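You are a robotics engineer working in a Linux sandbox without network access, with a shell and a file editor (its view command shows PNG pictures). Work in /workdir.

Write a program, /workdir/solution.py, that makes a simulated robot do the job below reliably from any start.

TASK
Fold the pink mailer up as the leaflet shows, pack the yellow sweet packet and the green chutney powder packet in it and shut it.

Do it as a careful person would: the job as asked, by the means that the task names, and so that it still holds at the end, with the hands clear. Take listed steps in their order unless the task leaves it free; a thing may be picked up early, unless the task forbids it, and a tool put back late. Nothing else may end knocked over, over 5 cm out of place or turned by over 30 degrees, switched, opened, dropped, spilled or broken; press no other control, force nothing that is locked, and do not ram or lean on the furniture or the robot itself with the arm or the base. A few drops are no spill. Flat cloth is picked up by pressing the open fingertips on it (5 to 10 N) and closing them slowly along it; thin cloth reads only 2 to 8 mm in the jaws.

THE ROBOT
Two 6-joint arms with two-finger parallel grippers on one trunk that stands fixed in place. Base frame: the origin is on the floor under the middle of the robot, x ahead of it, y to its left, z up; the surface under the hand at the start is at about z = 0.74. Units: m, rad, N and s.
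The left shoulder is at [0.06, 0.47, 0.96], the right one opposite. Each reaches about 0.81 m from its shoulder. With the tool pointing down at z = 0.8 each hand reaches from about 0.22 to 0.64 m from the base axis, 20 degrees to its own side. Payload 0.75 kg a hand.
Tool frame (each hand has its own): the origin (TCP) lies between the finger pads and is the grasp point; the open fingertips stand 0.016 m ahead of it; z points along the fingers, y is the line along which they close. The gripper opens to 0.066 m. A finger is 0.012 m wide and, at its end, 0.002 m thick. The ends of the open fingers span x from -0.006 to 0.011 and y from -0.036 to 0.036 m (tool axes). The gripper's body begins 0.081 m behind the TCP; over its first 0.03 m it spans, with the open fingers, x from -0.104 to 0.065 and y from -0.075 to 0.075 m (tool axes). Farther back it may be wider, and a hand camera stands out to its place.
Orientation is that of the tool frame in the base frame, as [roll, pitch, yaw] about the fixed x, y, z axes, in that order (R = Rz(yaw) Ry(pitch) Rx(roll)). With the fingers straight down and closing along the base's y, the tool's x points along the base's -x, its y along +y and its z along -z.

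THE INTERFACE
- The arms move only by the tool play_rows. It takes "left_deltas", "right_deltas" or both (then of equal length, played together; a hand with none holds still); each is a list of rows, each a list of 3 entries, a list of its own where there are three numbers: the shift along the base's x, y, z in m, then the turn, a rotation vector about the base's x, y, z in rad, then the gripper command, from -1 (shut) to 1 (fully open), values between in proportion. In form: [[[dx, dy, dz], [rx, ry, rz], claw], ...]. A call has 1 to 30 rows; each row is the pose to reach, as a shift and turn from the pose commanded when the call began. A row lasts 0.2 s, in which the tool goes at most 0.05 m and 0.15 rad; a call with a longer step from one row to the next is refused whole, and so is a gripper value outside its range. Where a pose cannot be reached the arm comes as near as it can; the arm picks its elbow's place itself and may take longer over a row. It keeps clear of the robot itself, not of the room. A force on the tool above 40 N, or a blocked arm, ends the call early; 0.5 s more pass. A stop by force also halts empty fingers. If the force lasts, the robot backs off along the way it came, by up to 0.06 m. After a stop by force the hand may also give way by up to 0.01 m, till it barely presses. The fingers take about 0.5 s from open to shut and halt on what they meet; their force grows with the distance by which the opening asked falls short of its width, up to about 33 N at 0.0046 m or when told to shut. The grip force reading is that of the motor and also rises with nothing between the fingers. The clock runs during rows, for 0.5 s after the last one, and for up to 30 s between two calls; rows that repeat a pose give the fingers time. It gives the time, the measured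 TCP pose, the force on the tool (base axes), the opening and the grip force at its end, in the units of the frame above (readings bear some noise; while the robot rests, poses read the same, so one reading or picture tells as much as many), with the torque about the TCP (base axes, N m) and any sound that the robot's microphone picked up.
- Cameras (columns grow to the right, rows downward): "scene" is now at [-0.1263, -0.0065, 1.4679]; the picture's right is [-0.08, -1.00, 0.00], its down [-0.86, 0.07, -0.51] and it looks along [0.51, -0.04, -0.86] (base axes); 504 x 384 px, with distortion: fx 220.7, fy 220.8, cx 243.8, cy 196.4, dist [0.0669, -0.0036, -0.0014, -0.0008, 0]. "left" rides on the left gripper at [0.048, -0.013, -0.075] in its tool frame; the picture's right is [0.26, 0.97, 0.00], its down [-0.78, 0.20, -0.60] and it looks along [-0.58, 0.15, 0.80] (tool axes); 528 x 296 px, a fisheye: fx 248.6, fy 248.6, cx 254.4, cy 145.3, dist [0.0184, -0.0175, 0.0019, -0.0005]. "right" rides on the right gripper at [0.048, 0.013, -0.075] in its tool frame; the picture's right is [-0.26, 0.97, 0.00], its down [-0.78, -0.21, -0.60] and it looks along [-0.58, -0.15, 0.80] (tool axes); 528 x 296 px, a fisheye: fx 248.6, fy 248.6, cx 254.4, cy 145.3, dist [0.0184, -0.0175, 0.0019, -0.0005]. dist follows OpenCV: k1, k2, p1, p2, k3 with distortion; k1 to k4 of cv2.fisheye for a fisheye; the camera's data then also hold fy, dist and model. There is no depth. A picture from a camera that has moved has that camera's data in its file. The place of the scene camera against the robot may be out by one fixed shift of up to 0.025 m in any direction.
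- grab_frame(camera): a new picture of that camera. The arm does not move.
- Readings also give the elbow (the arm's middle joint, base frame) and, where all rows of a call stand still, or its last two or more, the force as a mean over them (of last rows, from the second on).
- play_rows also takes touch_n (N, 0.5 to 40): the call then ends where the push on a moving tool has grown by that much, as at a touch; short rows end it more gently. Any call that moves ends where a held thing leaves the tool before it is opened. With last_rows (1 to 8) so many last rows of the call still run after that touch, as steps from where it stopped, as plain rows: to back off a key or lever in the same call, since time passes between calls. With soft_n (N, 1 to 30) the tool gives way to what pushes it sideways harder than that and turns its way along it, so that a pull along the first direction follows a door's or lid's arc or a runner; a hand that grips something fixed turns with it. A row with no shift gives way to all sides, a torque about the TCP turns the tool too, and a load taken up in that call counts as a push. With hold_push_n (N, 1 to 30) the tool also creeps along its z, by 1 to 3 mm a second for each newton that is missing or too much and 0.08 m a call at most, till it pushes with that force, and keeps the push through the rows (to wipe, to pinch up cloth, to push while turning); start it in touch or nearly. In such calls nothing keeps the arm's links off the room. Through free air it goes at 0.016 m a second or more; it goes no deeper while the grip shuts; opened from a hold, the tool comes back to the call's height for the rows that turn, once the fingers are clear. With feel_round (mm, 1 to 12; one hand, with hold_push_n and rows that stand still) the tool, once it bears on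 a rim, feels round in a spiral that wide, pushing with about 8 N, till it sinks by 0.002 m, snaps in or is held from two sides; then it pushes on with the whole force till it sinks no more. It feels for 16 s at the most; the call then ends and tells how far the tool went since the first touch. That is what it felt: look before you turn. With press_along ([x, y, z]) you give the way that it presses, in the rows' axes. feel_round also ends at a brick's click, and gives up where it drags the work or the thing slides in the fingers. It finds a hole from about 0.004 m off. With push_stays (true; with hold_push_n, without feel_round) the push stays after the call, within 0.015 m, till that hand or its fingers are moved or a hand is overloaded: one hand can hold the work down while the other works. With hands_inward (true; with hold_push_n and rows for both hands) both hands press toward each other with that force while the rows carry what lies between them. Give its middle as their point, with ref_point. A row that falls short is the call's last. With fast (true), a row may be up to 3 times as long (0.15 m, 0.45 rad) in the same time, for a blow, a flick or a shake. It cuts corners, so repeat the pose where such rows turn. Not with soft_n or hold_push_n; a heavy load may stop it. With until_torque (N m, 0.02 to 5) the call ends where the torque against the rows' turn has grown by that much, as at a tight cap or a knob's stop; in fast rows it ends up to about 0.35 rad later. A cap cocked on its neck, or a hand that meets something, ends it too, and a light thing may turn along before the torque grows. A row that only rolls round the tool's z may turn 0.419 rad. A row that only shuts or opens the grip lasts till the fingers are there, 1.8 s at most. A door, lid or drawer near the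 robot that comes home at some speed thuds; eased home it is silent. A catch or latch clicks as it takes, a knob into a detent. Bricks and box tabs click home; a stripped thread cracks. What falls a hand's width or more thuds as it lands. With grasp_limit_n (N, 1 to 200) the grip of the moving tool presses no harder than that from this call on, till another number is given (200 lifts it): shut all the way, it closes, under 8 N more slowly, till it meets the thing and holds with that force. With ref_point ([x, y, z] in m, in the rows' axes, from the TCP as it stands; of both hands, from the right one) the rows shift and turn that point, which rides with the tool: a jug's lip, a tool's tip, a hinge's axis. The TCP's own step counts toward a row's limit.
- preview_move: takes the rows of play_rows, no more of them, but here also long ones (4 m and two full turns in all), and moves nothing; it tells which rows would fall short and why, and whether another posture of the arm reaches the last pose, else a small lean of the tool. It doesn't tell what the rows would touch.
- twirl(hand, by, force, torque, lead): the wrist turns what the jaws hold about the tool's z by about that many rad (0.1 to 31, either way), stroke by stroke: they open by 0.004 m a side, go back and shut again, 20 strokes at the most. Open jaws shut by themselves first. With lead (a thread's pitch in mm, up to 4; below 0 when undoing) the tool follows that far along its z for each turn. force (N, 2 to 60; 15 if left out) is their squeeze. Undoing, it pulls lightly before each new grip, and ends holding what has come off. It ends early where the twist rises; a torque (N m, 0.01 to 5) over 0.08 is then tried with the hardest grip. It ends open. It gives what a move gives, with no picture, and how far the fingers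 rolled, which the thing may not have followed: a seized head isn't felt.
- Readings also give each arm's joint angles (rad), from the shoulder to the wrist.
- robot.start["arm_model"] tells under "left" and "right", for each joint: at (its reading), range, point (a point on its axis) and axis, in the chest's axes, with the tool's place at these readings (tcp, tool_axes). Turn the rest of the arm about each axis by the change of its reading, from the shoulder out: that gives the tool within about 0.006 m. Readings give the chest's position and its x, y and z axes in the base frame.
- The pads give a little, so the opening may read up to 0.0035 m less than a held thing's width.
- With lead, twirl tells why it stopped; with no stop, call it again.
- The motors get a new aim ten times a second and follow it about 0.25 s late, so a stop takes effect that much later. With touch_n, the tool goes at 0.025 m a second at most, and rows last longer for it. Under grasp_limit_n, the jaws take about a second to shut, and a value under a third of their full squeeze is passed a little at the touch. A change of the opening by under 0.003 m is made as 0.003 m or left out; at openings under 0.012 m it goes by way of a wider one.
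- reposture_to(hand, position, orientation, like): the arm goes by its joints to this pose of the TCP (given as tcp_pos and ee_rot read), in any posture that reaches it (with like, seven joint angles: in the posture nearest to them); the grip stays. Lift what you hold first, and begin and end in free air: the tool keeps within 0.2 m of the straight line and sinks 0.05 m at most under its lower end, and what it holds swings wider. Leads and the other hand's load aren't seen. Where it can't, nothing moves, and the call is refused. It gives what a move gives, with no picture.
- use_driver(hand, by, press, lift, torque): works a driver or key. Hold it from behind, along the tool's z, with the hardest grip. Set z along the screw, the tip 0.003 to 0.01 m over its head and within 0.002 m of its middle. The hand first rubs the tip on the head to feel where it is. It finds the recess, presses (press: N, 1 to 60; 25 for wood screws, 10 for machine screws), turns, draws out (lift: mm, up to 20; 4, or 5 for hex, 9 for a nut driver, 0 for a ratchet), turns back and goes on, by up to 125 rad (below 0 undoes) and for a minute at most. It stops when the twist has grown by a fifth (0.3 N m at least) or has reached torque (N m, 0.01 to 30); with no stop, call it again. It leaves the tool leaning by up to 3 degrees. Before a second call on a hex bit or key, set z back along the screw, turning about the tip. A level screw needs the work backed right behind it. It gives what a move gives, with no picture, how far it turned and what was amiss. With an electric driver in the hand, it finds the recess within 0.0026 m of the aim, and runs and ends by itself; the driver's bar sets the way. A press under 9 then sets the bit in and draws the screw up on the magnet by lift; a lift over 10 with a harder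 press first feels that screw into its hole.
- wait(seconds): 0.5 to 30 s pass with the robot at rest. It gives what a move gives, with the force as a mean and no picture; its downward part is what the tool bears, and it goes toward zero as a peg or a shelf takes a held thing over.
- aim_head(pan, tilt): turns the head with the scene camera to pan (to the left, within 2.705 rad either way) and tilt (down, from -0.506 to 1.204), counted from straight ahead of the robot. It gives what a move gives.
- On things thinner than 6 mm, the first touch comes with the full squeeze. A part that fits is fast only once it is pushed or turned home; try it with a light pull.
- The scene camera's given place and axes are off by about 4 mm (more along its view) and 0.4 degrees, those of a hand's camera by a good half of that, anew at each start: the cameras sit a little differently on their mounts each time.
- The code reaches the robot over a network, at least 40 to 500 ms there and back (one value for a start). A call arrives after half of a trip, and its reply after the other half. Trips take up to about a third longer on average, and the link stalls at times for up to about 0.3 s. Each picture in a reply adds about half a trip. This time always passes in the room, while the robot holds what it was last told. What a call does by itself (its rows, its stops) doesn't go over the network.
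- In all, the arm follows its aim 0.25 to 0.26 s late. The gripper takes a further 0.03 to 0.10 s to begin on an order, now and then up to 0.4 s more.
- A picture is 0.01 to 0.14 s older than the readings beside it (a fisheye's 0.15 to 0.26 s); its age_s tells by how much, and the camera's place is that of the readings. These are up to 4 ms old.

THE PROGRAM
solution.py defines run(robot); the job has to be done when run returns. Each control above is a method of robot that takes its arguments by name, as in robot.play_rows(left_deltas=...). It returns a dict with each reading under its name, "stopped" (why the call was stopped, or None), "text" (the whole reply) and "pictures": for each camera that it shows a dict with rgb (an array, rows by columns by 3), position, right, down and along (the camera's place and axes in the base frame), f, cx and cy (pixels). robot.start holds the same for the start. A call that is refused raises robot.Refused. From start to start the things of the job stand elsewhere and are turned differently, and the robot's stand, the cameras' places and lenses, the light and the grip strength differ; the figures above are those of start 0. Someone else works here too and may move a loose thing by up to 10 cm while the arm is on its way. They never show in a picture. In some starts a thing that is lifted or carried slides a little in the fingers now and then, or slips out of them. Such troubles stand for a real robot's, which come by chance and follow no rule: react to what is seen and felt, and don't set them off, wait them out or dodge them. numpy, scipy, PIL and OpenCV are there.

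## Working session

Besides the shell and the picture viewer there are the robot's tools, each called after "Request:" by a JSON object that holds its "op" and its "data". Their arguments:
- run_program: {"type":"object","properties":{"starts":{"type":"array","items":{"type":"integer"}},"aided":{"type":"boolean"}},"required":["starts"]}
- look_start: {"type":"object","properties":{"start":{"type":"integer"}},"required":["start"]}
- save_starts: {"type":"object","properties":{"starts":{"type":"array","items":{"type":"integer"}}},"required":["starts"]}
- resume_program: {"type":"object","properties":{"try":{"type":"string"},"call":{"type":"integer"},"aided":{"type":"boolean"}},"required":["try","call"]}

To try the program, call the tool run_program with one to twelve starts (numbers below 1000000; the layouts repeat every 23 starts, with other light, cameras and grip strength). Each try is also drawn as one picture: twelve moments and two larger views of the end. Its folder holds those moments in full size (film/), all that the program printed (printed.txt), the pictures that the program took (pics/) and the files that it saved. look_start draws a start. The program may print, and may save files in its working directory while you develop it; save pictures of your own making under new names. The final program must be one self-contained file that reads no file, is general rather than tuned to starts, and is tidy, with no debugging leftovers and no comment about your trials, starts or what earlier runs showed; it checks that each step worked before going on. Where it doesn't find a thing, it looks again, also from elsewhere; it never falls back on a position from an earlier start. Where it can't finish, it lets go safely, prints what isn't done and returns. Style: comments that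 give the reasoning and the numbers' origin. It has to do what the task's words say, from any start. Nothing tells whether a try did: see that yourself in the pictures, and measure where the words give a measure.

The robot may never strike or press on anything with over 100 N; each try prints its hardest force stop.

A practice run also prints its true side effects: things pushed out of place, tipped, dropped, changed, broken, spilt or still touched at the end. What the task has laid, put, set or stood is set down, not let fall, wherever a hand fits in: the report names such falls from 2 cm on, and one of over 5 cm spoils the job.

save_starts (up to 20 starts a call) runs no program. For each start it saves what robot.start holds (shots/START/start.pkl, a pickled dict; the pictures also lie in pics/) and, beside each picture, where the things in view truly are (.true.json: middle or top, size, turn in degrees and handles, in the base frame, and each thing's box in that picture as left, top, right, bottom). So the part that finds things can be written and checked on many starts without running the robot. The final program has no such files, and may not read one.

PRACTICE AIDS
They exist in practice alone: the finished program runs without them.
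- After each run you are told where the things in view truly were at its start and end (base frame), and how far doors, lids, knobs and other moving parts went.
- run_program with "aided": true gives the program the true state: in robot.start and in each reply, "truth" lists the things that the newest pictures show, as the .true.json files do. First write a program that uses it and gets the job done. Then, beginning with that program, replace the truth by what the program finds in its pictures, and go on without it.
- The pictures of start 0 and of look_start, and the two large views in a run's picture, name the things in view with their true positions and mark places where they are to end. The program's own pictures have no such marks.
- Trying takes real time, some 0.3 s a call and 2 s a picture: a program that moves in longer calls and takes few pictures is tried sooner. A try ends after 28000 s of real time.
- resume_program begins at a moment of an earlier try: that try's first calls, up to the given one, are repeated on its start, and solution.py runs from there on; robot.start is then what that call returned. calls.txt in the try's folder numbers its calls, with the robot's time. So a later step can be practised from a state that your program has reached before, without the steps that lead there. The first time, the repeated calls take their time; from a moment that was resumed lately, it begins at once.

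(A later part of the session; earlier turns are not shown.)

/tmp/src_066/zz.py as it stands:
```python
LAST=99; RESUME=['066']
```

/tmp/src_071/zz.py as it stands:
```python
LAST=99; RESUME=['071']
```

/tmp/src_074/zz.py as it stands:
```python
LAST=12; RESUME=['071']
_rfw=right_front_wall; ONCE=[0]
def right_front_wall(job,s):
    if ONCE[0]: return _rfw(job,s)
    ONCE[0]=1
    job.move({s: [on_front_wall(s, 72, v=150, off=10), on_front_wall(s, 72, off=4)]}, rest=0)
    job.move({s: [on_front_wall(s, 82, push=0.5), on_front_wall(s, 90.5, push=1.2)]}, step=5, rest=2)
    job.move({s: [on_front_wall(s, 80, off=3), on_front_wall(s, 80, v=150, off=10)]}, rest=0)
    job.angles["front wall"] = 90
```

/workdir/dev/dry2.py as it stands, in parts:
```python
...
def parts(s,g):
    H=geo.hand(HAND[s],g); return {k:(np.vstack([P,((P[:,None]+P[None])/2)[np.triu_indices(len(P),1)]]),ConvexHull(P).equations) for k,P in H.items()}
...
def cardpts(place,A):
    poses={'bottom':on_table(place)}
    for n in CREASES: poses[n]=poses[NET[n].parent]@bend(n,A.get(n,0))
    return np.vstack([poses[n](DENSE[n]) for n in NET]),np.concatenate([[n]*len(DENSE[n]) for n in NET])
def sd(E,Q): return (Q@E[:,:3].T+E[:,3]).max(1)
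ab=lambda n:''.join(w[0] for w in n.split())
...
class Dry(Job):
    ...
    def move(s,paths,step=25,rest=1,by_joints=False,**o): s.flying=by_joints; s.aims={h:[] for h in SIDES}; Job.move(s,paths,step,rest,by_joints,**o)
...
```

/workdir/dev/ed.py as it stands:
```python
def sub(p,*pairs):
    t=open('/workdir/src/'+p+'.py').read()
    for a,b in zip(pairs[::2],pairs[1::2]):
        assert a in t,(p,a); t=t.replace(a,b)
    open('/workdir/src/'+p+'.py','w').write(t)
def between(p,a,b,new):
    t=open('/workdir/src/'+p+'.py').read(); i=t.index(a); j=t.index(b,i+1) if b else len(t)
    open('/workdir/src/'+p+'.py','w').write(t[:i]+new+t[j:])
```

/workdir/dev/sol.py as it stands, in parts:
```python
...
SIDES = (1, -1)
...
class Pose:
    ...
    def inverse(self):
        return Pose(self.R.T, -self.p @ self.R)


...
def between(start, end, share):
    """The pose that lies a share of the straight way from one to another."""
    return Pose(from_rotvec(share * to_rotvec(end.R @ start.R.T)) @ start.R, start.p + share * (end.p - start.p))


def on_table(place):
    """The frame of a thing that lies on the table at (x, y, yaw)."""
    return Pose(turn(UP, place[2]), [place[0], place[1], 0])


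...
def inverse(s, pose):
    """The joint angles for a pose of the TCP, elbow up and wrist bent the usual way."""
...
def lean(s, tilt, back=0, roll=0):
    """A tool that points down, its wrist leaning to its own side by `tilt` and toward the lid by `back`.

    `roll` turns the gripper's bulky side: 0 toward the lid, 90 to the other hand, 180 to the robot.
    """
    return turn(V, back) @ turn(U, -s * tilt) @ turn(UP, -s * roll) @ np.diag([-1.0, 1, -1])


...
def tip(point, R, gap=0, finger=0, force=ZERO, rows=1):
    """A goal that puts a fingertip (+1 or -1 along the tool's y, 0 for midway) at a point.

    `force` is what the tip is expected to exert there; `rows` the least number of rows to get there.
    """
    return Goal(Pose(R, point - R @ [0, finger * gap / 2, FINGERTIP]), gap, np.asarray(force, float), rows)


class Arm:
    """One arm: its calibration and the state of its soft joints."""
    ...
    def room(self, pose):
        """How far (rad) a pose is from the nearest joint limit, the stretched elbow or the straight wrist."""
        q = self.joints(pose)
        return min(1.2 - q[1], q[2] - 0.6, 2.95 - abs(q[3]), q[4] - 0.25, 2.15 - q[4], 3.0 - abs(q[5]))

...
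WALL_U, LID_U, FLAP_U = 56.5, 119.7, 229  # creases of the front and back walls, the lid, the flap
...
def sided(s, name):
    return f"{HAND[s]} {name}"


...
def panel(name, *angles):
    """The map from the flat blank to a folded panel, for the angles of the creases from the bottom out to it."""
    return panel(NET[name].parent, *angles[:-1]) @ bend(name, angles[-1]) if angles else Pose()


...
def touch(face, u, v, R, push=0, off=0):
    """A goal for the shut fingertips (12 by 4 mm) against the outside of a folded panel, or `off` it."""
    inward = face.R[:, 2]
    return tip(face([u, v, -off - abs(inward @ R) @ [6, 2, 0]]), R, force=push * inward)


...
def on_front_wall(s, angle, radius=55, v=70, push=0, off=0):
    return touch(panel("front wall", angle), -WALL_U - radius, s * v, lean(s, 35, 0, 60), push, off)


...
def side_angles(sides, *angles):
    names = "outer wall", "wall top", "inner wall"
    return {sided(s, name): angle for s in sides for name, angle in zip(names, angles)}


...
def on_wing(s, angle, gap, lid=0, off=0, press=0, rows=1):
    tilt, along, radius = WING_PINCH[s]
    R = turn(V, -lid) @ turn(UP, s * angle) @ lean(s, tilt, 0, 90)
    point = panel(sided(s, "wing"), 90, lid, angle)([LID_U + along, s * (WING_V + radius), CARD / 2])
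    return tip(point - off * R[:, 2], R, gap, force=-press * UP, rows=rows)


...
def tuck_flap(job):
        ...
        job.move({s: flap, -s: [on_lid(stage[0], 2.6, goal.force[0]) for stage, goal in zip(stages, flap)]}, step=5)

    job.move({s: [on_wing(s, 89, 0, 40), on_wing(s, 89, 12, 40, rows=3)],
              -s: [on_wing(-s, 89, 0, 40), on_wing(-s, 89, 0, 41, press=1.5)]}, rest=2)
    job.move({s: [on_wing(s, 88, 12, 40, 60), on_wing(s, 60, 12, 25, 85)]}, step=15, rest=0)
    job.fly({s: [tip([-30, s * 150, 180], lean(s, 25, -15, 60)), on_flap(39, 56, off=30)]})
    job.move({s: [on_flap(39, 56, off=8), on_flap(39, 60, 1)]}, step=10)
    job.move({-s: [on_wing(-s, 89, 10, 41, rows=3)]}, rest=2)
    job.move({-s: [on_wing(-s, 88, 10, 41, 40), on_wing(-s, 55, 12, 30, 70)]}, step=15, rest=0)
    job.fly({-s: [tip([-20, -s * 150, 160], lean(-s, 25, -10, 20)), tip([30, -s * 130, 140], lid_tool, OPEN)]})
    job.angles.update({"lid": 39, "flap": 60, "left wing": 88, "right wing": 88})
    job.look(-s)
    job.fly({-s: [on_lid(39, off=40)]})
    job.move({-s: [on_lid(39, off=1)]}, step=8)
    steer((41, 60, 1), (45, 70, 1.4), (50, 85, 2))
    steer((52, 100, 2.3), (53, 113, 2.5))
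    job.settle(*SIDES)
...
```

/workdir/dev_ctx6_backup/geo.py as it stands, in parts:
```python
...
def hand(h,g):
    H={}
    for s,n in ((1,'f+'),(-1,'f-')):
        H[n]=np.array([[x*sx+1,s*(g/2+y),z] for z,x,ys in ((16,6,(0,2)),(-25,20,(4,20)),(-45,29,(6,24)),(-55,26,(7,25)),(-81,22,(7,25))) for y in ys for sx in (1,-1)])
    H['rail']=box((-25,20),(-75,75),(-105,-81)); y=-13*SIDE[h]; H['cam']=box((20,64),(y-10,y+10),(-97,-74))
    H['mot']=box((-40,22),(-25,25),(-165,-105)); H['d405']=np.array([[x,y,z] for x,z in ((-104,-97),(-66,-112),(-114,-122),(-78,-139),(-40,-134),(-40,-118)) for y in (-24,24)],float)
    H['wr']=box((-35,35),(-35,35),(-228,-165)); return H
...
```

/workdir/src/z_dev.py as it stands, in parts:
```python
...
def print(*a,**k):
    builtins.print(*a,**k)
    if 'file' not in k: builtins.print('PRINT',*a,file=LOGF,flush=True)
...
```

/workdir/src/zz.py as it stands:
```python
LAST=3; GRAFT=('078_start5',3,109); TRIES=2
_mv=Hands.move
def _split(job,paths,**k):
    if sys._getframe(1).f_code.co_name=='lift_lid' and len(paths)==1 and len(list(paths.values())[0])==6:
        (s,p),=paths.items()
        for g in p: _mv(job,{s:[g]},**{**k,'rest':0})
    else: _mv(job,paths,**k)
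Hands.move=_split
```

```bash
cd /workdir && cat dev/dry2.py; sed -n 1,40p dev/geo.py
```

```text
import sys,pickle,json,inspect; sys.path.insert(0,'/workdir/dev')
import sol; from sol import *
from scipy.spatial import ConvexHull
import geo
from functools import lru_cache
@lru_cache(None)
def parts(s,g):
    H=geo.hand(HAND[s],g); return {k:(np.vstack([P,((P[:,None]+P[None])/2)[np.triu_indices(len(P),1)]]),ConvexHull(P).equations) for k,P in H.items()}
DENSE={n:geo.dense(np.c_[np.array(p.corners,float),np.full(len(p.corners),1.3)],7) for n,p in NET.items()}
def cardpts(place,A):
    poses={'bottom':on_table(place)}
    for n in CREASES: poses[n]=poses[NET[n].parent]@bend(n,A.get(n,0))
    return np.vstack([poses[n](DENSE[n]) for n in NET]),np.concatenate([[n]*len(DENSE[n]) for n in NET])
def sd(E,Q): return (Q@E[:,:3].T+E[:,3]).max(1)
ab=lambda n:''.join(w[0] for w in n.split())
class Fake:
    def __init__(s,k): s.start=pickle.load(open(f'/workdir/shots/{k}/start.pkl','rb'))
    def grab_frame(s,camera): return s.start
class Dry(Job):
    rows=0; on=True; every=2; lim=6
    def anchor(s): pass
    def relax(s):
        for a in s.arms.values(): a.aim=a.read
    def wait(s,t): s.rows+=5*t
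    def settle(s,*a): pass
    clicks=property(lambda s:s.rows,lambda s,v:0)
    def look(s,*a,**k): s.trueplace=s.place; return []
    def move(s,paths,step=25,rest=1,by_joints=False,**o): s.flying=by_joints; s.aims={h:[] for h in SIDES}; Job.move(s,paths,step,rest,by_joints,**o)
    def play(s,rows,**o):
        N=len(next(iter(rows.values()))); s.rows+=N+4; W={}
        def flag(k,v,lim):
            if v<lim: W[k]=min(W.get(k,1e9),v)
        if s.on and s.place is not None: C,names=cardpts(s.place,s.angles)
        for i in range(N):
            P={}
            for h,a in s.arms.items():
                if h in rows:
                    o_,g=rows[h][i]; flag(f'{HAND[h][0]}STEP',50-norm(o_.p-a.ordered.p),1); flag(f'{HAND[h][0]}TURN',150-1000*norm(to_rotvec(o_.R@a.ordered.R.T)),3); a.ordered=o_
                    P[h]=a.pose(s.aims[h][min(i,len(s.aims[h])-1)]),parts(h,2*int(g/2))
                else: P[h]=a.pose(a.aim),parts(h,2*int(a.gap/2))
            if not s.on or ((N-1-i)%s.every): continue
            for h in rows:
                pose,S=P[h]; L=HAND[h][0].upper(); q=s.arms[h].joints(pose)
                for n,v in dict(q2=1.22-inverse(h,rows[h][i][0])[1],elbow=q[2]-0.7,q5=2.95-abs(q[3]),sing=q[4]-0.25,q6=2.15-q[4],q7=3-abs(q[5])).items(): flag(L+'.'+n,100*v,0)
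                O=pose.inverse()(P[-h][0](np.vstack([p for p,_ in P[-h][1].values()])))
                if s.flying and s.place is not None: Cl=pose.inverse()(C); near=(abs(Cl-[-20,0,-100])<[110,95,140]).all(1); Cl=Cl[near]
                for k,(pts,E) in S.items():
                    w=pose(pts)
                    if k[0]!='f' or s.flying: flag(f'{L}.{k}/tab',w[:,2].min(),s.lim)
                    w2=rows[h][i][0](pts); flag(f'{L}.{k}/PLAT',np.maximum(w2[:,0]-180,w2[:,2]-93).min(),25)
                    if s.leaflet_x: flag(f'{L}.{k}/LEAF',np.maximum(s.leaflet_x+1.0*w[:,2]-w[:,0],abs(w[:,1]-s.y0)-200).min(),10)
                    flag(f'{L}.{k}/OTHER',sd(E,O).min(),15)
                    if s.flying and s.place is not None and len(Cl): d=sd(E,Cl); flag(f'{L}.{k}/{ab(names[near][d.argmin()])}',d.min(),10)
        for h in rows: a=s.arms[h]; a.read=a.aim; a.width=max(rows[h][-1][1],50 if 'pa' in s.stepname or 'clear' in s.stepname else 2)
        f=[f for f in inspect.stack(0) if f.filename.endswith('sol.py') and f.function not in('move','fly')][:2]
        key=('~' if s.flying else ' ')+'<'.join(f'{x.function}:{x.lineno-x.frame.f_code.co_firstlineno}' for x in f)
        for k,v in W.items(): OUT.setdefault(key,{}).setdefault(k,[]).append((v,TAG[0]))
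OUT={}; TAG=['']
order0=Arm.order; J=[None]
def order(a):
    if J[0] and hasattr(J[0],'aims'): J[0].aims[a.s].append(a.aim)
    return order0(a)
Arm.order=order; Eyes.sight_blank=lambda *a:True; Eyes.calibrate=lambda e,p:p
view0=Eyes.view
class HV:
    def __init__(s,h): s.h=h
    masks={c:np.ones((9,9),bool) for c in('yellow','green')}
    def project(s,P): return np.ones(P.shape[:-1]+(2,))
    def find_packet(s,p,*a): return J[0].seen_at[s.h],1
Eyes.view=lambda e,s=0: HV(s) if s else view0(e)
def dry(k,first=0,last=99,at=None):
    job=J[0]=Dry(Fake(k)); job.y0=np.load('/workdir/dev/poses.npy')[k%23][1]*1000; job.setbacks=0
    for i,(name,step,*a) in enumerate(STEPS[:last+1]):
        job.on=i>=first; job.stepname=step.__name__; r=job.rows
        if at and job.on: job.set_place(at); job.on=False; job.inspect({}); job.on=True
        try: step(job,*a)
        except Setback as e: print('SETBACK',e)
        if i==0: job.leaflet_x=max(job.leaflet_x,596,job.place[0]+285); at or print('==',k,job.place.round(),job.work_y,job.leaflet_x,[p[1] for p in job.parking.values()])
    return job
def report():
    for key,W in OUT.items(): print(key,' '.join(f'{k}:{min(v)[0]:.0f}[{"".join(dict.fromkeys(t for _,t in sorted(v)))}]' for k,v in W.items()))
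if __name__=='__main__':
    for n,k in enumerate(eval(sys.argv[1])):
        TAG[0]='abcdefghijklmnopqrstuvwxyz'[n]
        dry(k,int(sys.argv[2]),int(sys.argv[3])) if isinstance(k,int) else dry(3,int(sys.argv[2]),int(sys.argv[3]),k)
    report()
import numpy as np, cv2
from scipy.spatial import ConvexHull
from lib2 import *
def rect(u0,u1,v0,v1): return [(u0,v0),(u1,v0),(u1,v1),(u0,v1)]
PAN={'base':(None,None,None,rect(-56.5,56.5,-90.8,90.8)),
 'fw':('base',(-56.5,0),(-1,0),rect(-118.5,-56.5,-87.4,87.4)),'bw':('base',(56.5,0),(1,0),rect(56.5,119.7,-87.4,87.4)),
 'l':('bw',(119.7,0),(1,0),rect(119.7,229,-79.5,79.5)),'tf':('l',(229,0),(1,0),[(229,-75),(267,-74.5),(279,-69),(285.5,-57),(285.5,57),(279,69),(267,74.5),(229,75)])}
for k,s in (('l',1),('r',-1)):
    m=lambda P:[(u,v*s) for u,v in P]
    PAN[k+'fe']=('fw',(0,87.4*s),(0,s),m([(-59.5,87.4),(-117.5,87.4),(-117.5,112),(-102.5,137.5),(-61,137.5)]))
    PAN[k+'be']=('bw',(0,87.4*s),(0,s),m([(59.5,87.4),(117.5,87.4),(117,112),(102,137.5),(61,137.5)]))
    PAN[k+'ow']=('base',(0,90.8*s),(0,s),m(rect(-58,58,90.8,153.8))); PAN[k+'wt']=(k+'ow',(0,153.8*s),(0,s),m(rect(-56,56,153.8,160.6)))
    PAN[k+'iw']=(k+'wt',(0,160.6*s),(0,s),m([(-53.8,160.6),(53.8,160.6),(52.3,220.3),(39,223),(-39,223),(-52.3,220.3)]))
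    PAN[k+'lw']=('l',(0,79.5*s),(0,s),m([(121.5,79.5),(127,98),(137,112),(150,123.5),(167,131),(185,133.5),(203,132.5),(222,79.5)]))
def card(A):
    T={}; out={}
    for k,(par,h,d,P) in PAN.items():
        if par is None: T[k]=(np.eye(3),np.zeros(3))
        else:
            R=rot(np.cross([*d,0],UP),A.get(k,0)); h3=np.array([*h,1.3]); R0,t0=T[par]; T[k]=(R0@R,R0@(h3-R@h3)+t0)
        out[k]=np.c_[np.array(P),np.full(len(P),1.3)]@T[k][0].T+T[k][1]
    return out
def dense(P,step=4):
    c=P.mean(0); Q=[]
    for a,b in zip(P,np.roll(P,-1,0)):
        n=int(np.linalg.norm(b-a)/step*1.5)+1; e=a+(b-a)*np.arange(n)[:,None]/n; m=int(np.linalg.norm(e-c,axis=1).max()/step)+1
        Q.append((e[None]+(c-e)[None]*(np.arange(m)/m)[:,None,None]).reshape(-1,3))
    return np.vstack(Q)
def box(x,y,z): return np.array([[a,b,c] for a in x for b in y for c in z],float)
def hand(h,g):
    H={}
    for s,n in ((1,'f+'),(-1,'f-')):
        H[n]=np.array([[x*sx+1,s*(g/2+y),z] for z,x,ys in ((16,6,(0,2)),(-25,20,(4,20)),(-45,29,(6,24)),(-55,26,(7,25)),(-81,22,(7,25))) for y in ys for sx in (1,-1)])
    H['rail']=box((-25,20),(-75,75),(-105,-81)); y=-13*SIDE[h]; H['cam']=box((20,64),(y-10,y+10),(-97,-74))
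    H['mot']=box((-40,22),(-25,25),(-165,-105)); H['d405']=np.array([[x,y,z] for x,z in ((-104,-97),(-66,-112),(-114,-122),(-78,-139),(-40,-134),(-40,-118)) for y in (-24,24)],float)
    H['wr']=box((-35,35),(-35,35),(-228,-165)); return H
def solids(h,p,R,g,M):
    S={k:P@R.T+p*1000 for k,P in hand(h,g*1000).items()}
    pw,Rw=M[0]+M[1]@p,M[1]@R; q=ik(h,pw,Rw); A=Rz(-SIDE[h]*q[0]); R4=A@Ry(q[1]+q[2]); el=shoulder(h)+A@Ry(q[1])@[0.0595,0,0.3]
    S['arm']=((box((-25,25),(-30,30),(0,300))/1000@R4.T+el)-M[0])@M[1]*1000
```

```bash
cd /workdir && sed -i "s/sd(E,O).min(),15)/sd(E,O).min(),25)/" dev/dry2.py && python3 dev/dry2.py "[(386,5,0)]" 3 16 2>&1 | grep -o '^.[a-z_:0-9<]*\|[LR]\.[a-z0-9+-]*/OTHER:[-0-9]*\|SETBACK.*\|.*Error.*' | tr '\n' ' ' | sed 's/ \([ ~][a-z]\)/\n\1/g' | grep 'OTHER\|Error\|SETB'; ls runs/078_start9/film runs/078_start9/pics | head -20 | tr '\n' ' '; grep -n '^25[3-9] \|^26[0-2] ' runs/078_start9/calls.txt | tr '\n' ';'
```

```text
SETBACK the yellow packet has slid in the jaws SETBACK the green packet has slid in the jaws
 lift_lid:19 L.f-/OTHER:24
 lift_lid:21 L.f-/OTHER:24
 fold_front_wall:20 R.cam/OTHER:22
 raise_side:16 R.f+/OTHER:14 L.f-/OTHER:14
 roll:2<roll_down:6 L.rail/OTHER:22 R.rail/OTHER:22
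 enter_wings:9<shut_lid:2 L.rail/OTHER:4 R.rail/OTHER:5
 enter_wings:11<shut_lid:2 L.rail/OTHER:4 R.rail/OTHER:5
 tuck_flap:20<shut_lid:3 R.rail/OTHER:11 L.rail/OTHER:11
 tuck_flap:22<shut_lid:3 R.rail/OTHER:12
 tuck_flap:24<shut_lid:3 R.d405/OTHER:20
 tuck_flap:25<shut_lid:3 L.d405/OTHER:21
 tuck_flap:26<shut_lid:3 L.d405/OTHER:-1
~tuck_flap:27<shut_lid:3 L.d405/OTHER:15 
runs/078_start9/film: 00_0s.png 01_54s.png 02_91s.png 03_159s.png 04_226s.png 05_359s.png 06_425s.png 07_524s.png 08_617s.png 09_767s.png 10_845s.png 11_890s.png  runs/078_start9/pics: 000_left.json 000_left.png 000_right.json 000_right.png 000_scene.json 253:253 579.7 s play_rows;254:254 583.3 s play_rows;255:255 585.4 s play_rows;256:256 586.6 s play_rows;257:257 587.8 s play_rows;258:258 589.0 s play_rows;259:259 590.2 s play_rows;260:260 591.9 s play_rows;261:261 593.1 s play_rows;262:262 594.5 s play_rows;
```

```bash
cd /workdir && python3 - <<'E'
import sys; sys.path.insert(0,'dev')
from ed import *
sub('i_body','''    job.move({s: [on_front_wall(s, 72, v=150, off=10), on_front_wall(s, 72, off=4)]}, rest=0)
''','''    job.move({s: [on_front_wall(s, 72, v=v, off=16) for v in (150, 70)]}, rest=0)  # clear of the fingers' taper
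''')
E
echo "LAST=99" > src/zz.py; ./mk2 z_dev zz; python3 dev/dry2.py "[(380,5,0)]" 8 8; python3 dev/spread.py '071*' '075*' | grep '^\(9\|10\|11\|12\) '; grep -h -A3 'tuck_flap:2[5]' runs/071_start5[12]/log.txt | cut -c1-140; python3 dev/dry2.py "[(390,0,0)]" 9 12
```

```text
9 scoop 4 :19 n 12 e8/9 F 27 row 0/12/26; riw 12/24/59; rwt 9/18/28
9 scoop 5 :22 n 12 e2/4 F 24 row 0/14/23; riw 6/17/27; rwt 0/12/20
9 raise_side 2 :12 n 12 e3/4 F 24 riw 1/9/27
9 raise_side 4 :15 n 12 e2/3 F 23 riw 12/20/46; rwt 8/17/24
9 raise_side 5 :18 n 12 e2/3 F 26 row 50/51/90; riw 1/10/28
10 scoop 4 :19 n 12 e7/8 F 28 low 0/0/13; liw 22/56/60
10 scoop 5 :22 n 12 e2/3 F 25 low 0/0/14; lwt -1/0/14
10 raise_side 2 :12 n 12 e2/4 F 24 liw 8/26/28
10 raise_side 4 :15 n 12 e2/3 F 23 liw 18/42/47
10 raise_side 5 :18 n 12 e2/5 F 23 liw 9/27/29
11 crease_sides 3 :8 n 12 e3/3 F 7 rwt 5/14/22; liw 15/36/38; riw 5/16/35
11 crease_sides 4 :9 n 12 e2/3 F 13 rwt 51/66/72; liw 24/55/59; riw 13/24/57; lwt 47/53/68
11 crease_sides 5 :11 n 12 e3/5 F 4 liw 10/30/33; lwt 26/30/40; riw 2/12/31; rwt 29/40/42
12 right_back_wall 5 :11 n 12 e3/5 F 5 riw 2/11/31
12 roll_down 3 :6 n 12 e3/4 F 15 rwt 51/68/76; liw 11/40/45; riw 2/13/42; lwt 47/52/67
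12 roll_down 4 :7 n 12 e6/18 F 24 lwt 69/76/90; liw 16/48/56; riw 12/20/52; rwt 74/99/100
12 roll_down 5 :9 n 12 e5/53 F 6 liw 19/63/63; lwt 70/98/98; riw 18/60/63; rwt 73/99/99
12 latch 5 :5 n 11 e2/12 F 22 
428 tuck_flap:25 L(-23,80,90) e(0,0,-2) F2 g10 R(-51,-1,145) e(0,-1,-2) F1 g0 lw=87
429 tuck_flap:26 L(-63,121,151) e(1,-1,0) F4 g11 R(-51,-1,145) e(0,-1,-1) F2 g0 f=59
430 tuck_flap:27 L(31,130,139) e(1,0,-1) F4 g66 R(-51,-1,145) e(0,-1,-1) F1 g0 l=38 f=60
432 LOOK (393.9,-0.7,-0.3) err(0.2,0.4,-0.2) bw92 l38 f62 lw89 rw88 lbe106/90 rbe93/90 fw87 rfe81/90 lfe97/90 row88 rwt76/82 riw90/98 low91 
--
425 tuck_flap:25 L(-24,80,90) e(-1,-1,-2) F1 g10 R(-51,-2,145) e(0,-2,-2) F2 g0 lw=87
426 tuck_flap:26 L(-63,123,151) e(1,0,1) F3 g12 R(-50,-2,145) e(0,-2,-2) F3 g0 f=61
427 tuck_flap:27 L(30,131,140) e(0,1,0) F4 g66 R(-50,-3,145) e(0,-3,-2) F2 g0 l=38 f=62
429 LOOK (394.5,-0.6,0.6) err(1.1,0.6,0.3) bw91 l39 f63 lw91/87 rw88 lbe109/90 rbe97/90 fw81/90 rfe87 lfe80/90 row88 rwt73/87 riw90 low86/90
 raise_side:16 R.f+/OTHER:14[a] L.f-/OTHER:14[a]
 roll:2<roll_down:6 L.rail/OTHER:22[a] R.rail/OTHER:22[a]
```

```bash
cd /workdir && python3 - <<'E'
import sys; sys.path.insert(0,'/workdir/dev'); sys.argv=['x']
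from dry2 import *
R=touch(panel("flap",90,39,60),FLAP_U+38,0,lean(-1,16,-24,90)).pose
C,names=cardpts([0,0,0],{'back wall':90,'front wall':90,'lid':38,'flap':61,'left wing':87,'right wing':88,**side_angles(SIDES,90,90,90),**{sided(s,e+' ear'):90 for s in SIDES for e in('front','back')}})
def dense(P):
    return np.vstack([P[:,None]*t+P[None]*(1-t) for t in np.linspace(0,.5,6)]).reshape(-1,3)
HR={k:R(dense(P)) for k,P in geo.hand('right',0).items()}
def clr(P):
    S=parts(1,10)
    a=min((sd(E,P.inverse()(q)).min(),k,j) for k,(p,E) in S.items() for j,q in HR.items())
    Cl=P.inverse()(C); b=min((sd(E,Cl).min(),k,ab(names[sd(E,Cl).argmin()])) for k,(p,E) in S.items())
    return f'{a[0]:.0f}{a[1][0]}{a[2][0]}/{b[0]:.0f}{b[2]}'
for path in ([(89,10,41),(88,10,41,40),(55,12,30,70)],[(89,10,41),(88,10,36,40),(55,12,22,70)],[(89,10,41),(84,10,38,36),(45,12,25,65)],[(89,10,41),(88,10,33,40),(55,12,20,70)]):
    G=[on_wing(1,*p).pose for p in path]
    print(path,[clr(between(a,b,t)) for a,b in zip(G,G[1:]) for t in (0,.25,.5,.75,1)])
E
```

```text
[(89, 10, 41), (88, 10, 41, 40), (55, 12, 30, 70)] ['17dd/3lw', '12dd/3lw', '7dd/5lw', '11dd/15f', '14dd/20f', '14dd/20f', '3dd/19f', '-1dd/22f', '3dd/29f', '8dd/36f']
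[(89, 10, 41), (88, 10, 36, 40), (55, 12, 22, 70)] ['17dd/3lw', '10dd/3lw', '2dd/5f', '-5dd/7f', '-9dd/9f', '-9dd/9f', '-6dd/10f', '-0dd/18f', '4dd/29f', '11dd/39f']
[(89, 10, 41), (84, 10, 38, 36), (45, 12, 25, 65)] ['17dd/3lw', '11dd/4lw', '4dd/4lw', '-1dd/11f', '-0dd/14f', '-0dd/14f', '-3dd/13f', '2dd/21f', '6dd/33f', '11dd/39f']
[(89, 10, 41), (88, 10, 33, 40), (55, 12, 20, 70)] ['17dd/3lw', '9dd/2f', '0dd/1f', '-8dd/2f', '-13dd/3f', '-13dd/3f', '-6dd/8f', '-1dd/19f', '7dd/30f', '17dd/39f']
```

```bash
cd /workdir && cat > /tmp/c.py <<'E'
import sys; sys.path.insert(0,'/workdir/dev'); sys.argv=['x']
from dry2 import *
R=touch(panel("flap",90,39,60),FLAP_U+38,0,lean(-1,16,-24,90)).pose
C,names=cardpts([0,0,0],{'back wall':90,'front wall':90,'lid':38,'flap':61,'left wing':87,'right wing':88,**side_angles(SIDES,90,90,90),**{sided(s,e+' ear'):90 for s in SIDES for e in('front','back')}})
def dense(P):
    return np.vstack([P[:,None]*t+P[None]*(1-t) for t in np.linspace(0,.5,6)]).reshape(-1,3)
HR={k:R(dense(P)) for k,P in geo.hand('right',0).items()}
A=Arm(1)
def clr(P):
    S=parts(1,10)
    a=min((sd(E,P.inverse()(q)).min(),k,j) for k,(p,E) in S.items() for j,q in HR.items())
    Cl=P.inverse()(C); b=min((sd(E,Cl).min(),k,ab(names[sd(E,Cl).argmin()])) for k,(p,E) in S.items())
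    return f'{a[0]:.0f}/{b[0]:.0f}{b[2]}/{A.room(on_table([390,0,0])@P):.1f}'
for path in ([(89,10,41),(88,10,43,40),(55,12,42,75)],[(89,10,41),(88,10,44,40),(55,12,38,75)],[(89,10,41),(88,10,44,45),(55,12,44,70)]):
    G=[on_wing(1,*p).pose for p in path]+[tip([-20,150,160],lean(1,25,-10,20)).pose]
    print(path,*[clr(between(a,b,t)) for a,b in zip(G,G[1:]) for t in (.25,.5,.75,1)])
E
python3 /tmp/c.py
```

```text
[(89, 10, 41), (88, 10, 43, 40), (55, 12, 42, 75)] 12/3lw/0.5 12/5lw/0.5 18/15lw/0.5 24/24f/0.5 25/30f/0.6 28/34f/0.6 33/41f/0.7 39/50f/0.7 20/44f/0.4 34/47lw/0.1 34/47lw/0.1 61/51l/0.4
[(89, 10, 41), (88, 10, 44, 40), (55, 12, 38, 75)] 12/3lw/0.5 14/5lw/0.5 22/15lw/0.5 28/25lw/0.5 23/29f/0.6 21/32f/0.6 21/36f/0.7 23/42f/0.6 19/44f/0.3 25/48lw/0.1 35/47lw/0.1 61/51l/0.4
[(89, 10, 41), (88, 10, 44, 45), (55, 12, 44, 70)] 12/3lw/0.5 15/8lw/0.5 23/19lw/0.5 30/29f/0.5 32/33f/0.5 35/36fw/0.6 39/40low/0.7 44/49low/0.7 19/44f/0.4 37/45lw/0.1 34/46lw/0.1 61/51l/0.4
```

```bash
cd /workdir && python3 - <<'E'
import sys; sys.path.insert(0,'dev')
from ed import *
sub('j_lid','on_wing(-s, 88, 10, 41, 40), on_wing(-s, 55, 12, 30, 70)','on_wing(-s, 88, 10, 43, 40), on_wing(-s, 55, 12, 42, 75)')
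E
./mk2 z_dev zz; python3 dev/dry2.py "[(390,0,0)]" 16 16
```

```text
SETBACK the yellow packet has slid in the jaws
SETBACK the green packet has slid in the jaws
 enter_wings:9<shut_lid:2 L.rail/OTHER:4[a] R.rail/OTHER:5[a]
 enter_wings:11<shut_lid:2 L.rail/OTHER:4[a] R.rail/OTHER:5[a]
 tuck_flap:20<shut_lid:3 R.rail/OTHER:11[a] L.rail/OTHER:11[a]
 tuck_flap:22<shut_lid:3 R.rail/OTHER:12[a]
 tuck_flap:24<shut_lid:3 R.d405/OTHER:20[a]
 tuck_flap:25<shut_lid:3 L.d405/OTHER:21[a]
 tuck_flap:26<shut_lid:3 L.d405/OTHER:10[a] L.cam/PLAT:12[a]
~tuck_flap:27<shut_lid:3 L.d405/OTHER:22[a]
```

Request:
{"op": "run_program", "data": {"starts": [100,101,102,103,104,105,106,107,108,109,110,111], "aided": true}}

```text
start 100: the program ran to its end; ended at 1076 s after 474 calls; force stops 0; side effects: none; picture: runs/081_start100/film.png
truly, at the start (base frame, m): pink mailer middle [0.358, 0.1, 0.741], turned -111.0 degrees; yellow sweet packet middle [0.33, 0.367, 0.751], turned 20.0 degrees; pink mailer inside top [0.362, 0.099, 0.743], turned -111.0 degrees; green chutney powder packet middle [0.485, -0.229, 0.749], turned 177.0 degrees; pink mailer right outer wall middle [0.314, -0.014, 0.741], turned to -0.0 degrees (shut 90.0, open 0.0); pink mailer right back ear middle [0.398, -0.036, 0.741], turned to 0.0 degrees (shut 90.0, open 0.0); pink mailer right wall top middle [0.301, -0.046, 0.741], turned to 0.0 degrees (shut 90.0, open 0.0); pink mailer right inner wall middle [0.289, -0.078, 0.741], turned to 0.0 degrees (shut 90.0, open 0.0); pink mailer right front ear middle [0.237, 0.027, 0.741], turned to -0.0 degrees (shut 90.0, open 0.0); pink mailer right lid wing middle [0.484, -0.059, 0.741], turned to 0.0 degrees (shut 90.0, open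 0.0); pink mailer back wall middle [0.44, 0.068, 0.741], turned to -0.0 degrees (shut 90.0, open 0.0); pink mailer left inner wall middle [0.428, 0.279, 0.741], turned to 0.0 degrees (shut 90.0, open 0.0); pink mailer left wall top middle [0.415, 0.247, 0.741], turned to 0.0 degrees (shut 90.0, open 0.0); pink mailer left outer wall middle [0.403, 0.215, 0.741], turned to -0.0 degrees (shut 90.0, open 0.0); pink mailer left front ear middle [0.318, 0.237, 0.741], turned to -0.0 degrees (shut 90.0, open 0.0); pink mailer lid middle [0.521, 0.037, 0.741], turned to -0.0 degrees (shut 90.0, open 0.0)
truly, at the end (base frame, m): pink mailer left wall top middle [0.396, 0.089, 0.805], turned to 89.0 degrees (shut 90.0, open 0.0); pink mailer right wall top middle [0.397, -0.086, 0.805], turned to 89.4 degrees (shut 90.0, open 0.0); pink mailer left outer wall middle [0.396, 0.092, 0.773], turned to 89.6 degrees (shut 90.0, open 0.0); pink mailer right outer wall middle [0.397, -0.09, 0.773], turned to 89.6 degrees (shut 90.0, open 0.0); pink mailer left inner wall middle [0.396, 0.085, 0.774], turned to 90.4 degrees (shut 90.0, open 0.0); pink mailer right inner wall middle [0.397, -0.083, 0.774], turned to 89.9 degrees (shut 90.0, open 0.0); pink mailer lid middle [0.397, 0.001, 0.802], turned to 91.2 degrees (shut 90.0, open 0.0); pink mailer front wall middle [0.34, 0.001, 0.773], turned to 89.2 degrees (shut 90.0, open 0.0); leaflet middle [0.753, 0.083, 0.873], turned -87.0 degrees
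truly, parts that move: pink mailer right outer wall turns from 90 (shut) to 0 (open) degrees: -0 at the start, -0.1 to 90.6 on the way, 89.6 at the end; pink mailer right back ear turns from 90 (shut) to 0 (open) degrees: 0 at the start, -53.8 to 149.8 on the way, 89.5 at the end; pink mailer right wall top turns from 90 (shut) to 0 (open) degrees: 0 at the start, 0 to 99.5 on the way, 89.4 at the end; pink mailer right inner wall turns from 90 (shut) to 0 (open) degrees: 0 at the start, 0 to 108.5 on the way, 89.9 at the end; pink mailer right front ear turns from 90 (shut) to 0 (open) degrees: -0 at the start, -46.7 to 155.1 on the way, 89.5 at the end; pink mailer right lid wing turns from 90 (shut) to 0 (open) degrees: 0 at the start, 0 to 92.8 on the way, 89 at the end; pink mailer back wall turns from 90 (shut) to 0 (open) degrees: -0 at the start, -0 to 154.7 on the way, 91.2 at the end; pink mailer left inner wall turns from 90 (shut) to 0 (open) degrees: 0 at the start, 0 to 107.6 on the way, 90.4 at the end
Trying to pack the right packet: the green packet is not in the jaws.
done {'row': 90, 'rbe': 90, 'rwt': 89, 'riw': 90, 'rfe': 90, 'rw': 89, 'bw': 91, 'liw': 90, 'lwt': 89, 'low': 90, 'lfe': 90, 'l': 91, 'fw': 89, 'lbe': 90, 'lw': 89, 'f': 88}

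start 101: the program ran to its end; ended at 1123 s after 465 calls; force stops 0; side effects: none; picture: runs/081_start101/film.png
truly, at the start (base frame, m): pink mailer middle [0.254, 0.083, 0.741], turned -98.0 degrees; yellow sweet packet middle [0.389, 0.328, 0.751], turned 18.0 degrees; pink mailer inside top [0.258, 0.083, 0.743], turned -98.0 degrees; green chutney powder packet middle [0.392, -0.147, 0.749], turned 76.0 degrees; pink mailer right back ear middle [0.323, -0.041, 0.741], turned to 0.0 degrees (shut 90.0, open 0.0); pink mailer right lid wing middle [0.412, -0.044, 0.741], turned to 0.0 degrees (shut 90.0, open 0.0); pink mailer left lid wing middle [0.442, 0.159, 0.741], turned to 0.0 degrees (shut 90.0, open 0.0); pink mailer right wall top middle [0.231, -0.072, 0.741], turned to 0.0 degrees (shut 90.0, open 0.0); pink mailer right outer wall middle [0.236, -0.038, 0.741], turned to -0.0 degrees (shut 90.0, open 0.0); pink mailer left back ear middle [0.356, 0.182, 0.741], turned to 0.0 degrees (shut 90.0, open 0.0); pink mailer right inner wall middle [0.226, -0.106, 0.741], turned to 0.0 degrees (shut 90.0, open 0.0); pink mailer left inner wall middle [0.282, 0.273, 0.741], turned to 0.0 degrees (shut 90.0, open 0.0); pink mailer back wall middle [0.341, 0.07, 0.741], turned to -0.0 degrees (shut 90.0, open 0.0); pink mailer left wall top middle [0.277, 0.239, 0.741], turned to 0.0 degrees (shut 90.0, open 0.0); pink mailer lid middle [0.427, 0.058, 0.741], turned to -0.0 degrees (shut 90.0, open 0.0); pink mailer left outer wall middle [0.272, 0.204, 0.741], turned to -0.0 degrees (shut 90.0, open 0.0)
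truly, at the end (base frame, m): pink mailer left wall top middle [0.39, 0.09, 0.805], turned to 89.2 degrees (shut 90.0, open 0.0); pink mailer right wall top middle [0.393, -0.086, 0.805], turned to 88.7 degrees (shut 90.0, open 0.0); pink mailer left outer wall middle [0.39, 0.093, 0.773], turned to 89.6 degrees (shut 90.0, open 0.0); pink mailer right outer wall middle [0.393, -0.089, 0.773], turned to 89.6 degrees (shut 90.0, open 0.0); pink mailer left inner wall middle [0.39, 0.086, 0.774], turned to 90.1 degrees (shut 90.0, open 0.0); pink mailer right inner wall middle [0.393, -0.082, 0.774], turned to 90.6 degrees (shut 90.0, open 0.0); pink mailer lid middle [0.391, 0.002, 0.802], turned to 91.2 degrees (shut 90.0, open 0.0); pink mailer front wall middle [0.334, 0.001, 0.773], turned to 89.2 degrees (shut 90.0, open 0.0); leaflet middle [0.712, 0.105, 0.873], turned -90.0 degrees
truly, parts that move: pink mailer right back ear turns from 90 (shut) to 0 (open) degrees: 0 at the start, -53.4 to 150.1 on the way, 89.5 at the end; pink mailer right lid wing turns from 90 (shut) to 0 (open) degrees: 0 at the start, 0 to 93.2 on the way, 89 at the end; pink mailer left lid wing turns from 90 (shut) to 0 (open) degrees: 0 at the start, 0 to 91.5 on the way, 89 at the end; pink mailer right wall top turns from 90 (shut) to 0 (open) degrees: 0 at the start, 0 to 99.6 on the way, 88.7 at the end; pink mailer right outer wall turns from 90 (shut) to 0 (open) degrees: -0 at the start, -0.1 to 90.6 on the way, 89.6 at the end; pink mailer left back ear turns from 90 (shut) to 0 (open) degrees: 0 at the start, -51.3 to 153.8 on the way, 89.5 at the end; pink mailer right inner wall turns from 90 (shut) to 0 (open) degrees: 0 at the start, 0 to 106.6 on the way, 90.6 at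 the end; pink mailer left inner wall turns from 90 (shut) to 0 (open) degrees: 0 at the start, 0 to 107.9 on the way, 90.1 at the end
done {'rbe': 90, 'rw': 89, 'lw': 89, 'rwt': 89, 'row': 90, 'lbe': 90, 'riw': 91, 'liw': 90, 'bw': 91, 'lwt': 89, 'l': 91, 'low': 90, 'lfe': 90, 'fw': 89, 'f': 88, 'rfe': 90}

start 102: the program ran to its end; ended at 959 s after 450 calls; force stops 0; side effects: none; picture: runs/081_start102/film.png
truly, at the start (base frame, m): pink mailer middle [0.34, 0.121, 0.741], turned -67.0 degrees; yellow sweet packet middle [0.287, 0.404, 0.751], turned -135.0 degrees; pink mailer inside top [0.343, 0.123, 0.743], turned -67.0 degrees; green chutney powder packet middle [0.303, -0.111, 0.749], turned 85.0 degrees; pink mailer right front ear middle [0.304, -0.016, 0.741], turned to -0.0 degrees (shut 90.0, open 0.0); pink mailer front wall middle [0.259, 0.087, 0.741], turned to 0.0 degrees (shut 90.0, open 0.0); pink mailer right outer wall middle [0.388, 0.009, 0.741], turned to -0.0 degrees (shut 90.0, open 0.0); pink mailer right wall top middle [0.402, -0.023, 0.741], turned to 0.0 degrees (shut 90.0, open 0.0); pink mailer right inner wall middle [0.415, -0.055, 0.741], turned to 0.0 degrees (shut 90.0, open 0.0); pink mailer right back ear middle [0.464, 0.052, 0.741], turned to 0.0 degrees (shut 90.0, open 0.0); pink mailer left front ear middle [0.216, 0.191, 0.741], turned to -0.0 degrees (shut 90.0, open 0.0); pink mailer back wall middle [0.421, 0.156, 0.741], turned to -0.0 degrees (shut 90.0, open 0.0); pink mailer left outer wall middle [0.291, 0.234, 0.741], turned to -0.0 degrees (shut 90.0, open 0.0); pink mailer left wall top middle [0.278, 0.266, 0.741], turned to 0.0 degrees (shut 90.0, open 0.0); pink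 mailer left back ear middle [0.375, 0.259, 0.741], turned to 0.0 degrees (shut 90.0, open 0.0); pink mailer left lid wing middle [0.46, 0.285, 0.741], turned to 0.0 degrees (shut 90.0, open 0.0)
truly, at the end (base frame, m): pink mailer left wall top middle [0.389, 0.137, 0.805], turned to 90.4 degrees (shut 90.0, open 0.0); pink mailer right wall top middle [0.389, -0.039, 0.805], turned to 88.3 degrees (shut 90.0, open 0.0); pink mailer left outer wall middle [0.389, 0.14, 0.773], turned to 89.6 degrees (shut 90.0, open 0.0); pink mailer right outer wall middle [0.389, -0.042, 0.773], turned to 89.6 degrees (shut 90.0, open 0.0); pink mailer left inner wall middle [0.389, 0.133, 0.773], turned to 89.0 degrees (shut 90.0, open 0.0); pink mailer right inner wall middle [0.389, -0.035, 0.774], turned to 91.1 degrees (shut 90.0, open 0.0); pink mailer lid middle [0.389, 0.049, 0.802], turned to 91.2 degrees (shut 90.0, open 0.0); pink mailer front wall middle [0.332, 0.049, 0.773], turned to 89.2 degrees (shut 90.0, open 0.0); leaflet middle [0.763, 0.067, 0.873], turned -93.0 degrees
truly, parts that move: pink mailer right front ear turns from 90 (shut) to 0 (open) degrees: -0 at the start, -54.6 to 155.5 on the way, 89.5 at the end; pink mailer front wall turns from 90 (shut) to 0 (open) degrees: 0 at the start, 0 to 153.7 on the way, 89.2 at the end; pink mailer right outer wall turns from 90 (shut) to 0 (open) degrees: -0 at the start, -0.1 to 90.5 on the way, 89.6 at the end; pink mailer right wall top turns from 90 (shut) to 0 (open) degrees: 0 at the start, -0.2 to 98.3 on the way, 88.3 at the end; pink mailer right inner wall turns from 90 (shut) to 0 (open) degrees: 0 at the start, 0 to 106.2 on the way, 91.1 at the end; pink mailer right back ear turns from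 90 (shut) to 0 (open) degrees: 0 at the start, -52.8 to 149.9 on the way, 89.5 at the end; pink mailer left front ear turns from 90 (shut) to 0 (open) degrees: -0 at the start, -54.6 to 152.3 on the way, 89.5 at the end; pink mailer back wall turns from 90 (shut) to 0 (open) degrees: -0 at the start, -0 to 154.4 on the way, 91.2 at the end
done {'rfe': 90, 'fw': 89, 'row': 90, 'rwt': 88, 'riw': 91, 'rbe': 90, 'lfe': 90, 'bw': 91, 'low': 90, 'lwt': 90, 'lbe': 90, 'lw': 89, 'liw': 89, 'l': 91, 'f': 88, 'rw': 89}

start 103: the program ran to its end; ended at 1010 s after 453 calls; force stops 0; side effects: none; picture: runs/081_start103/film.png
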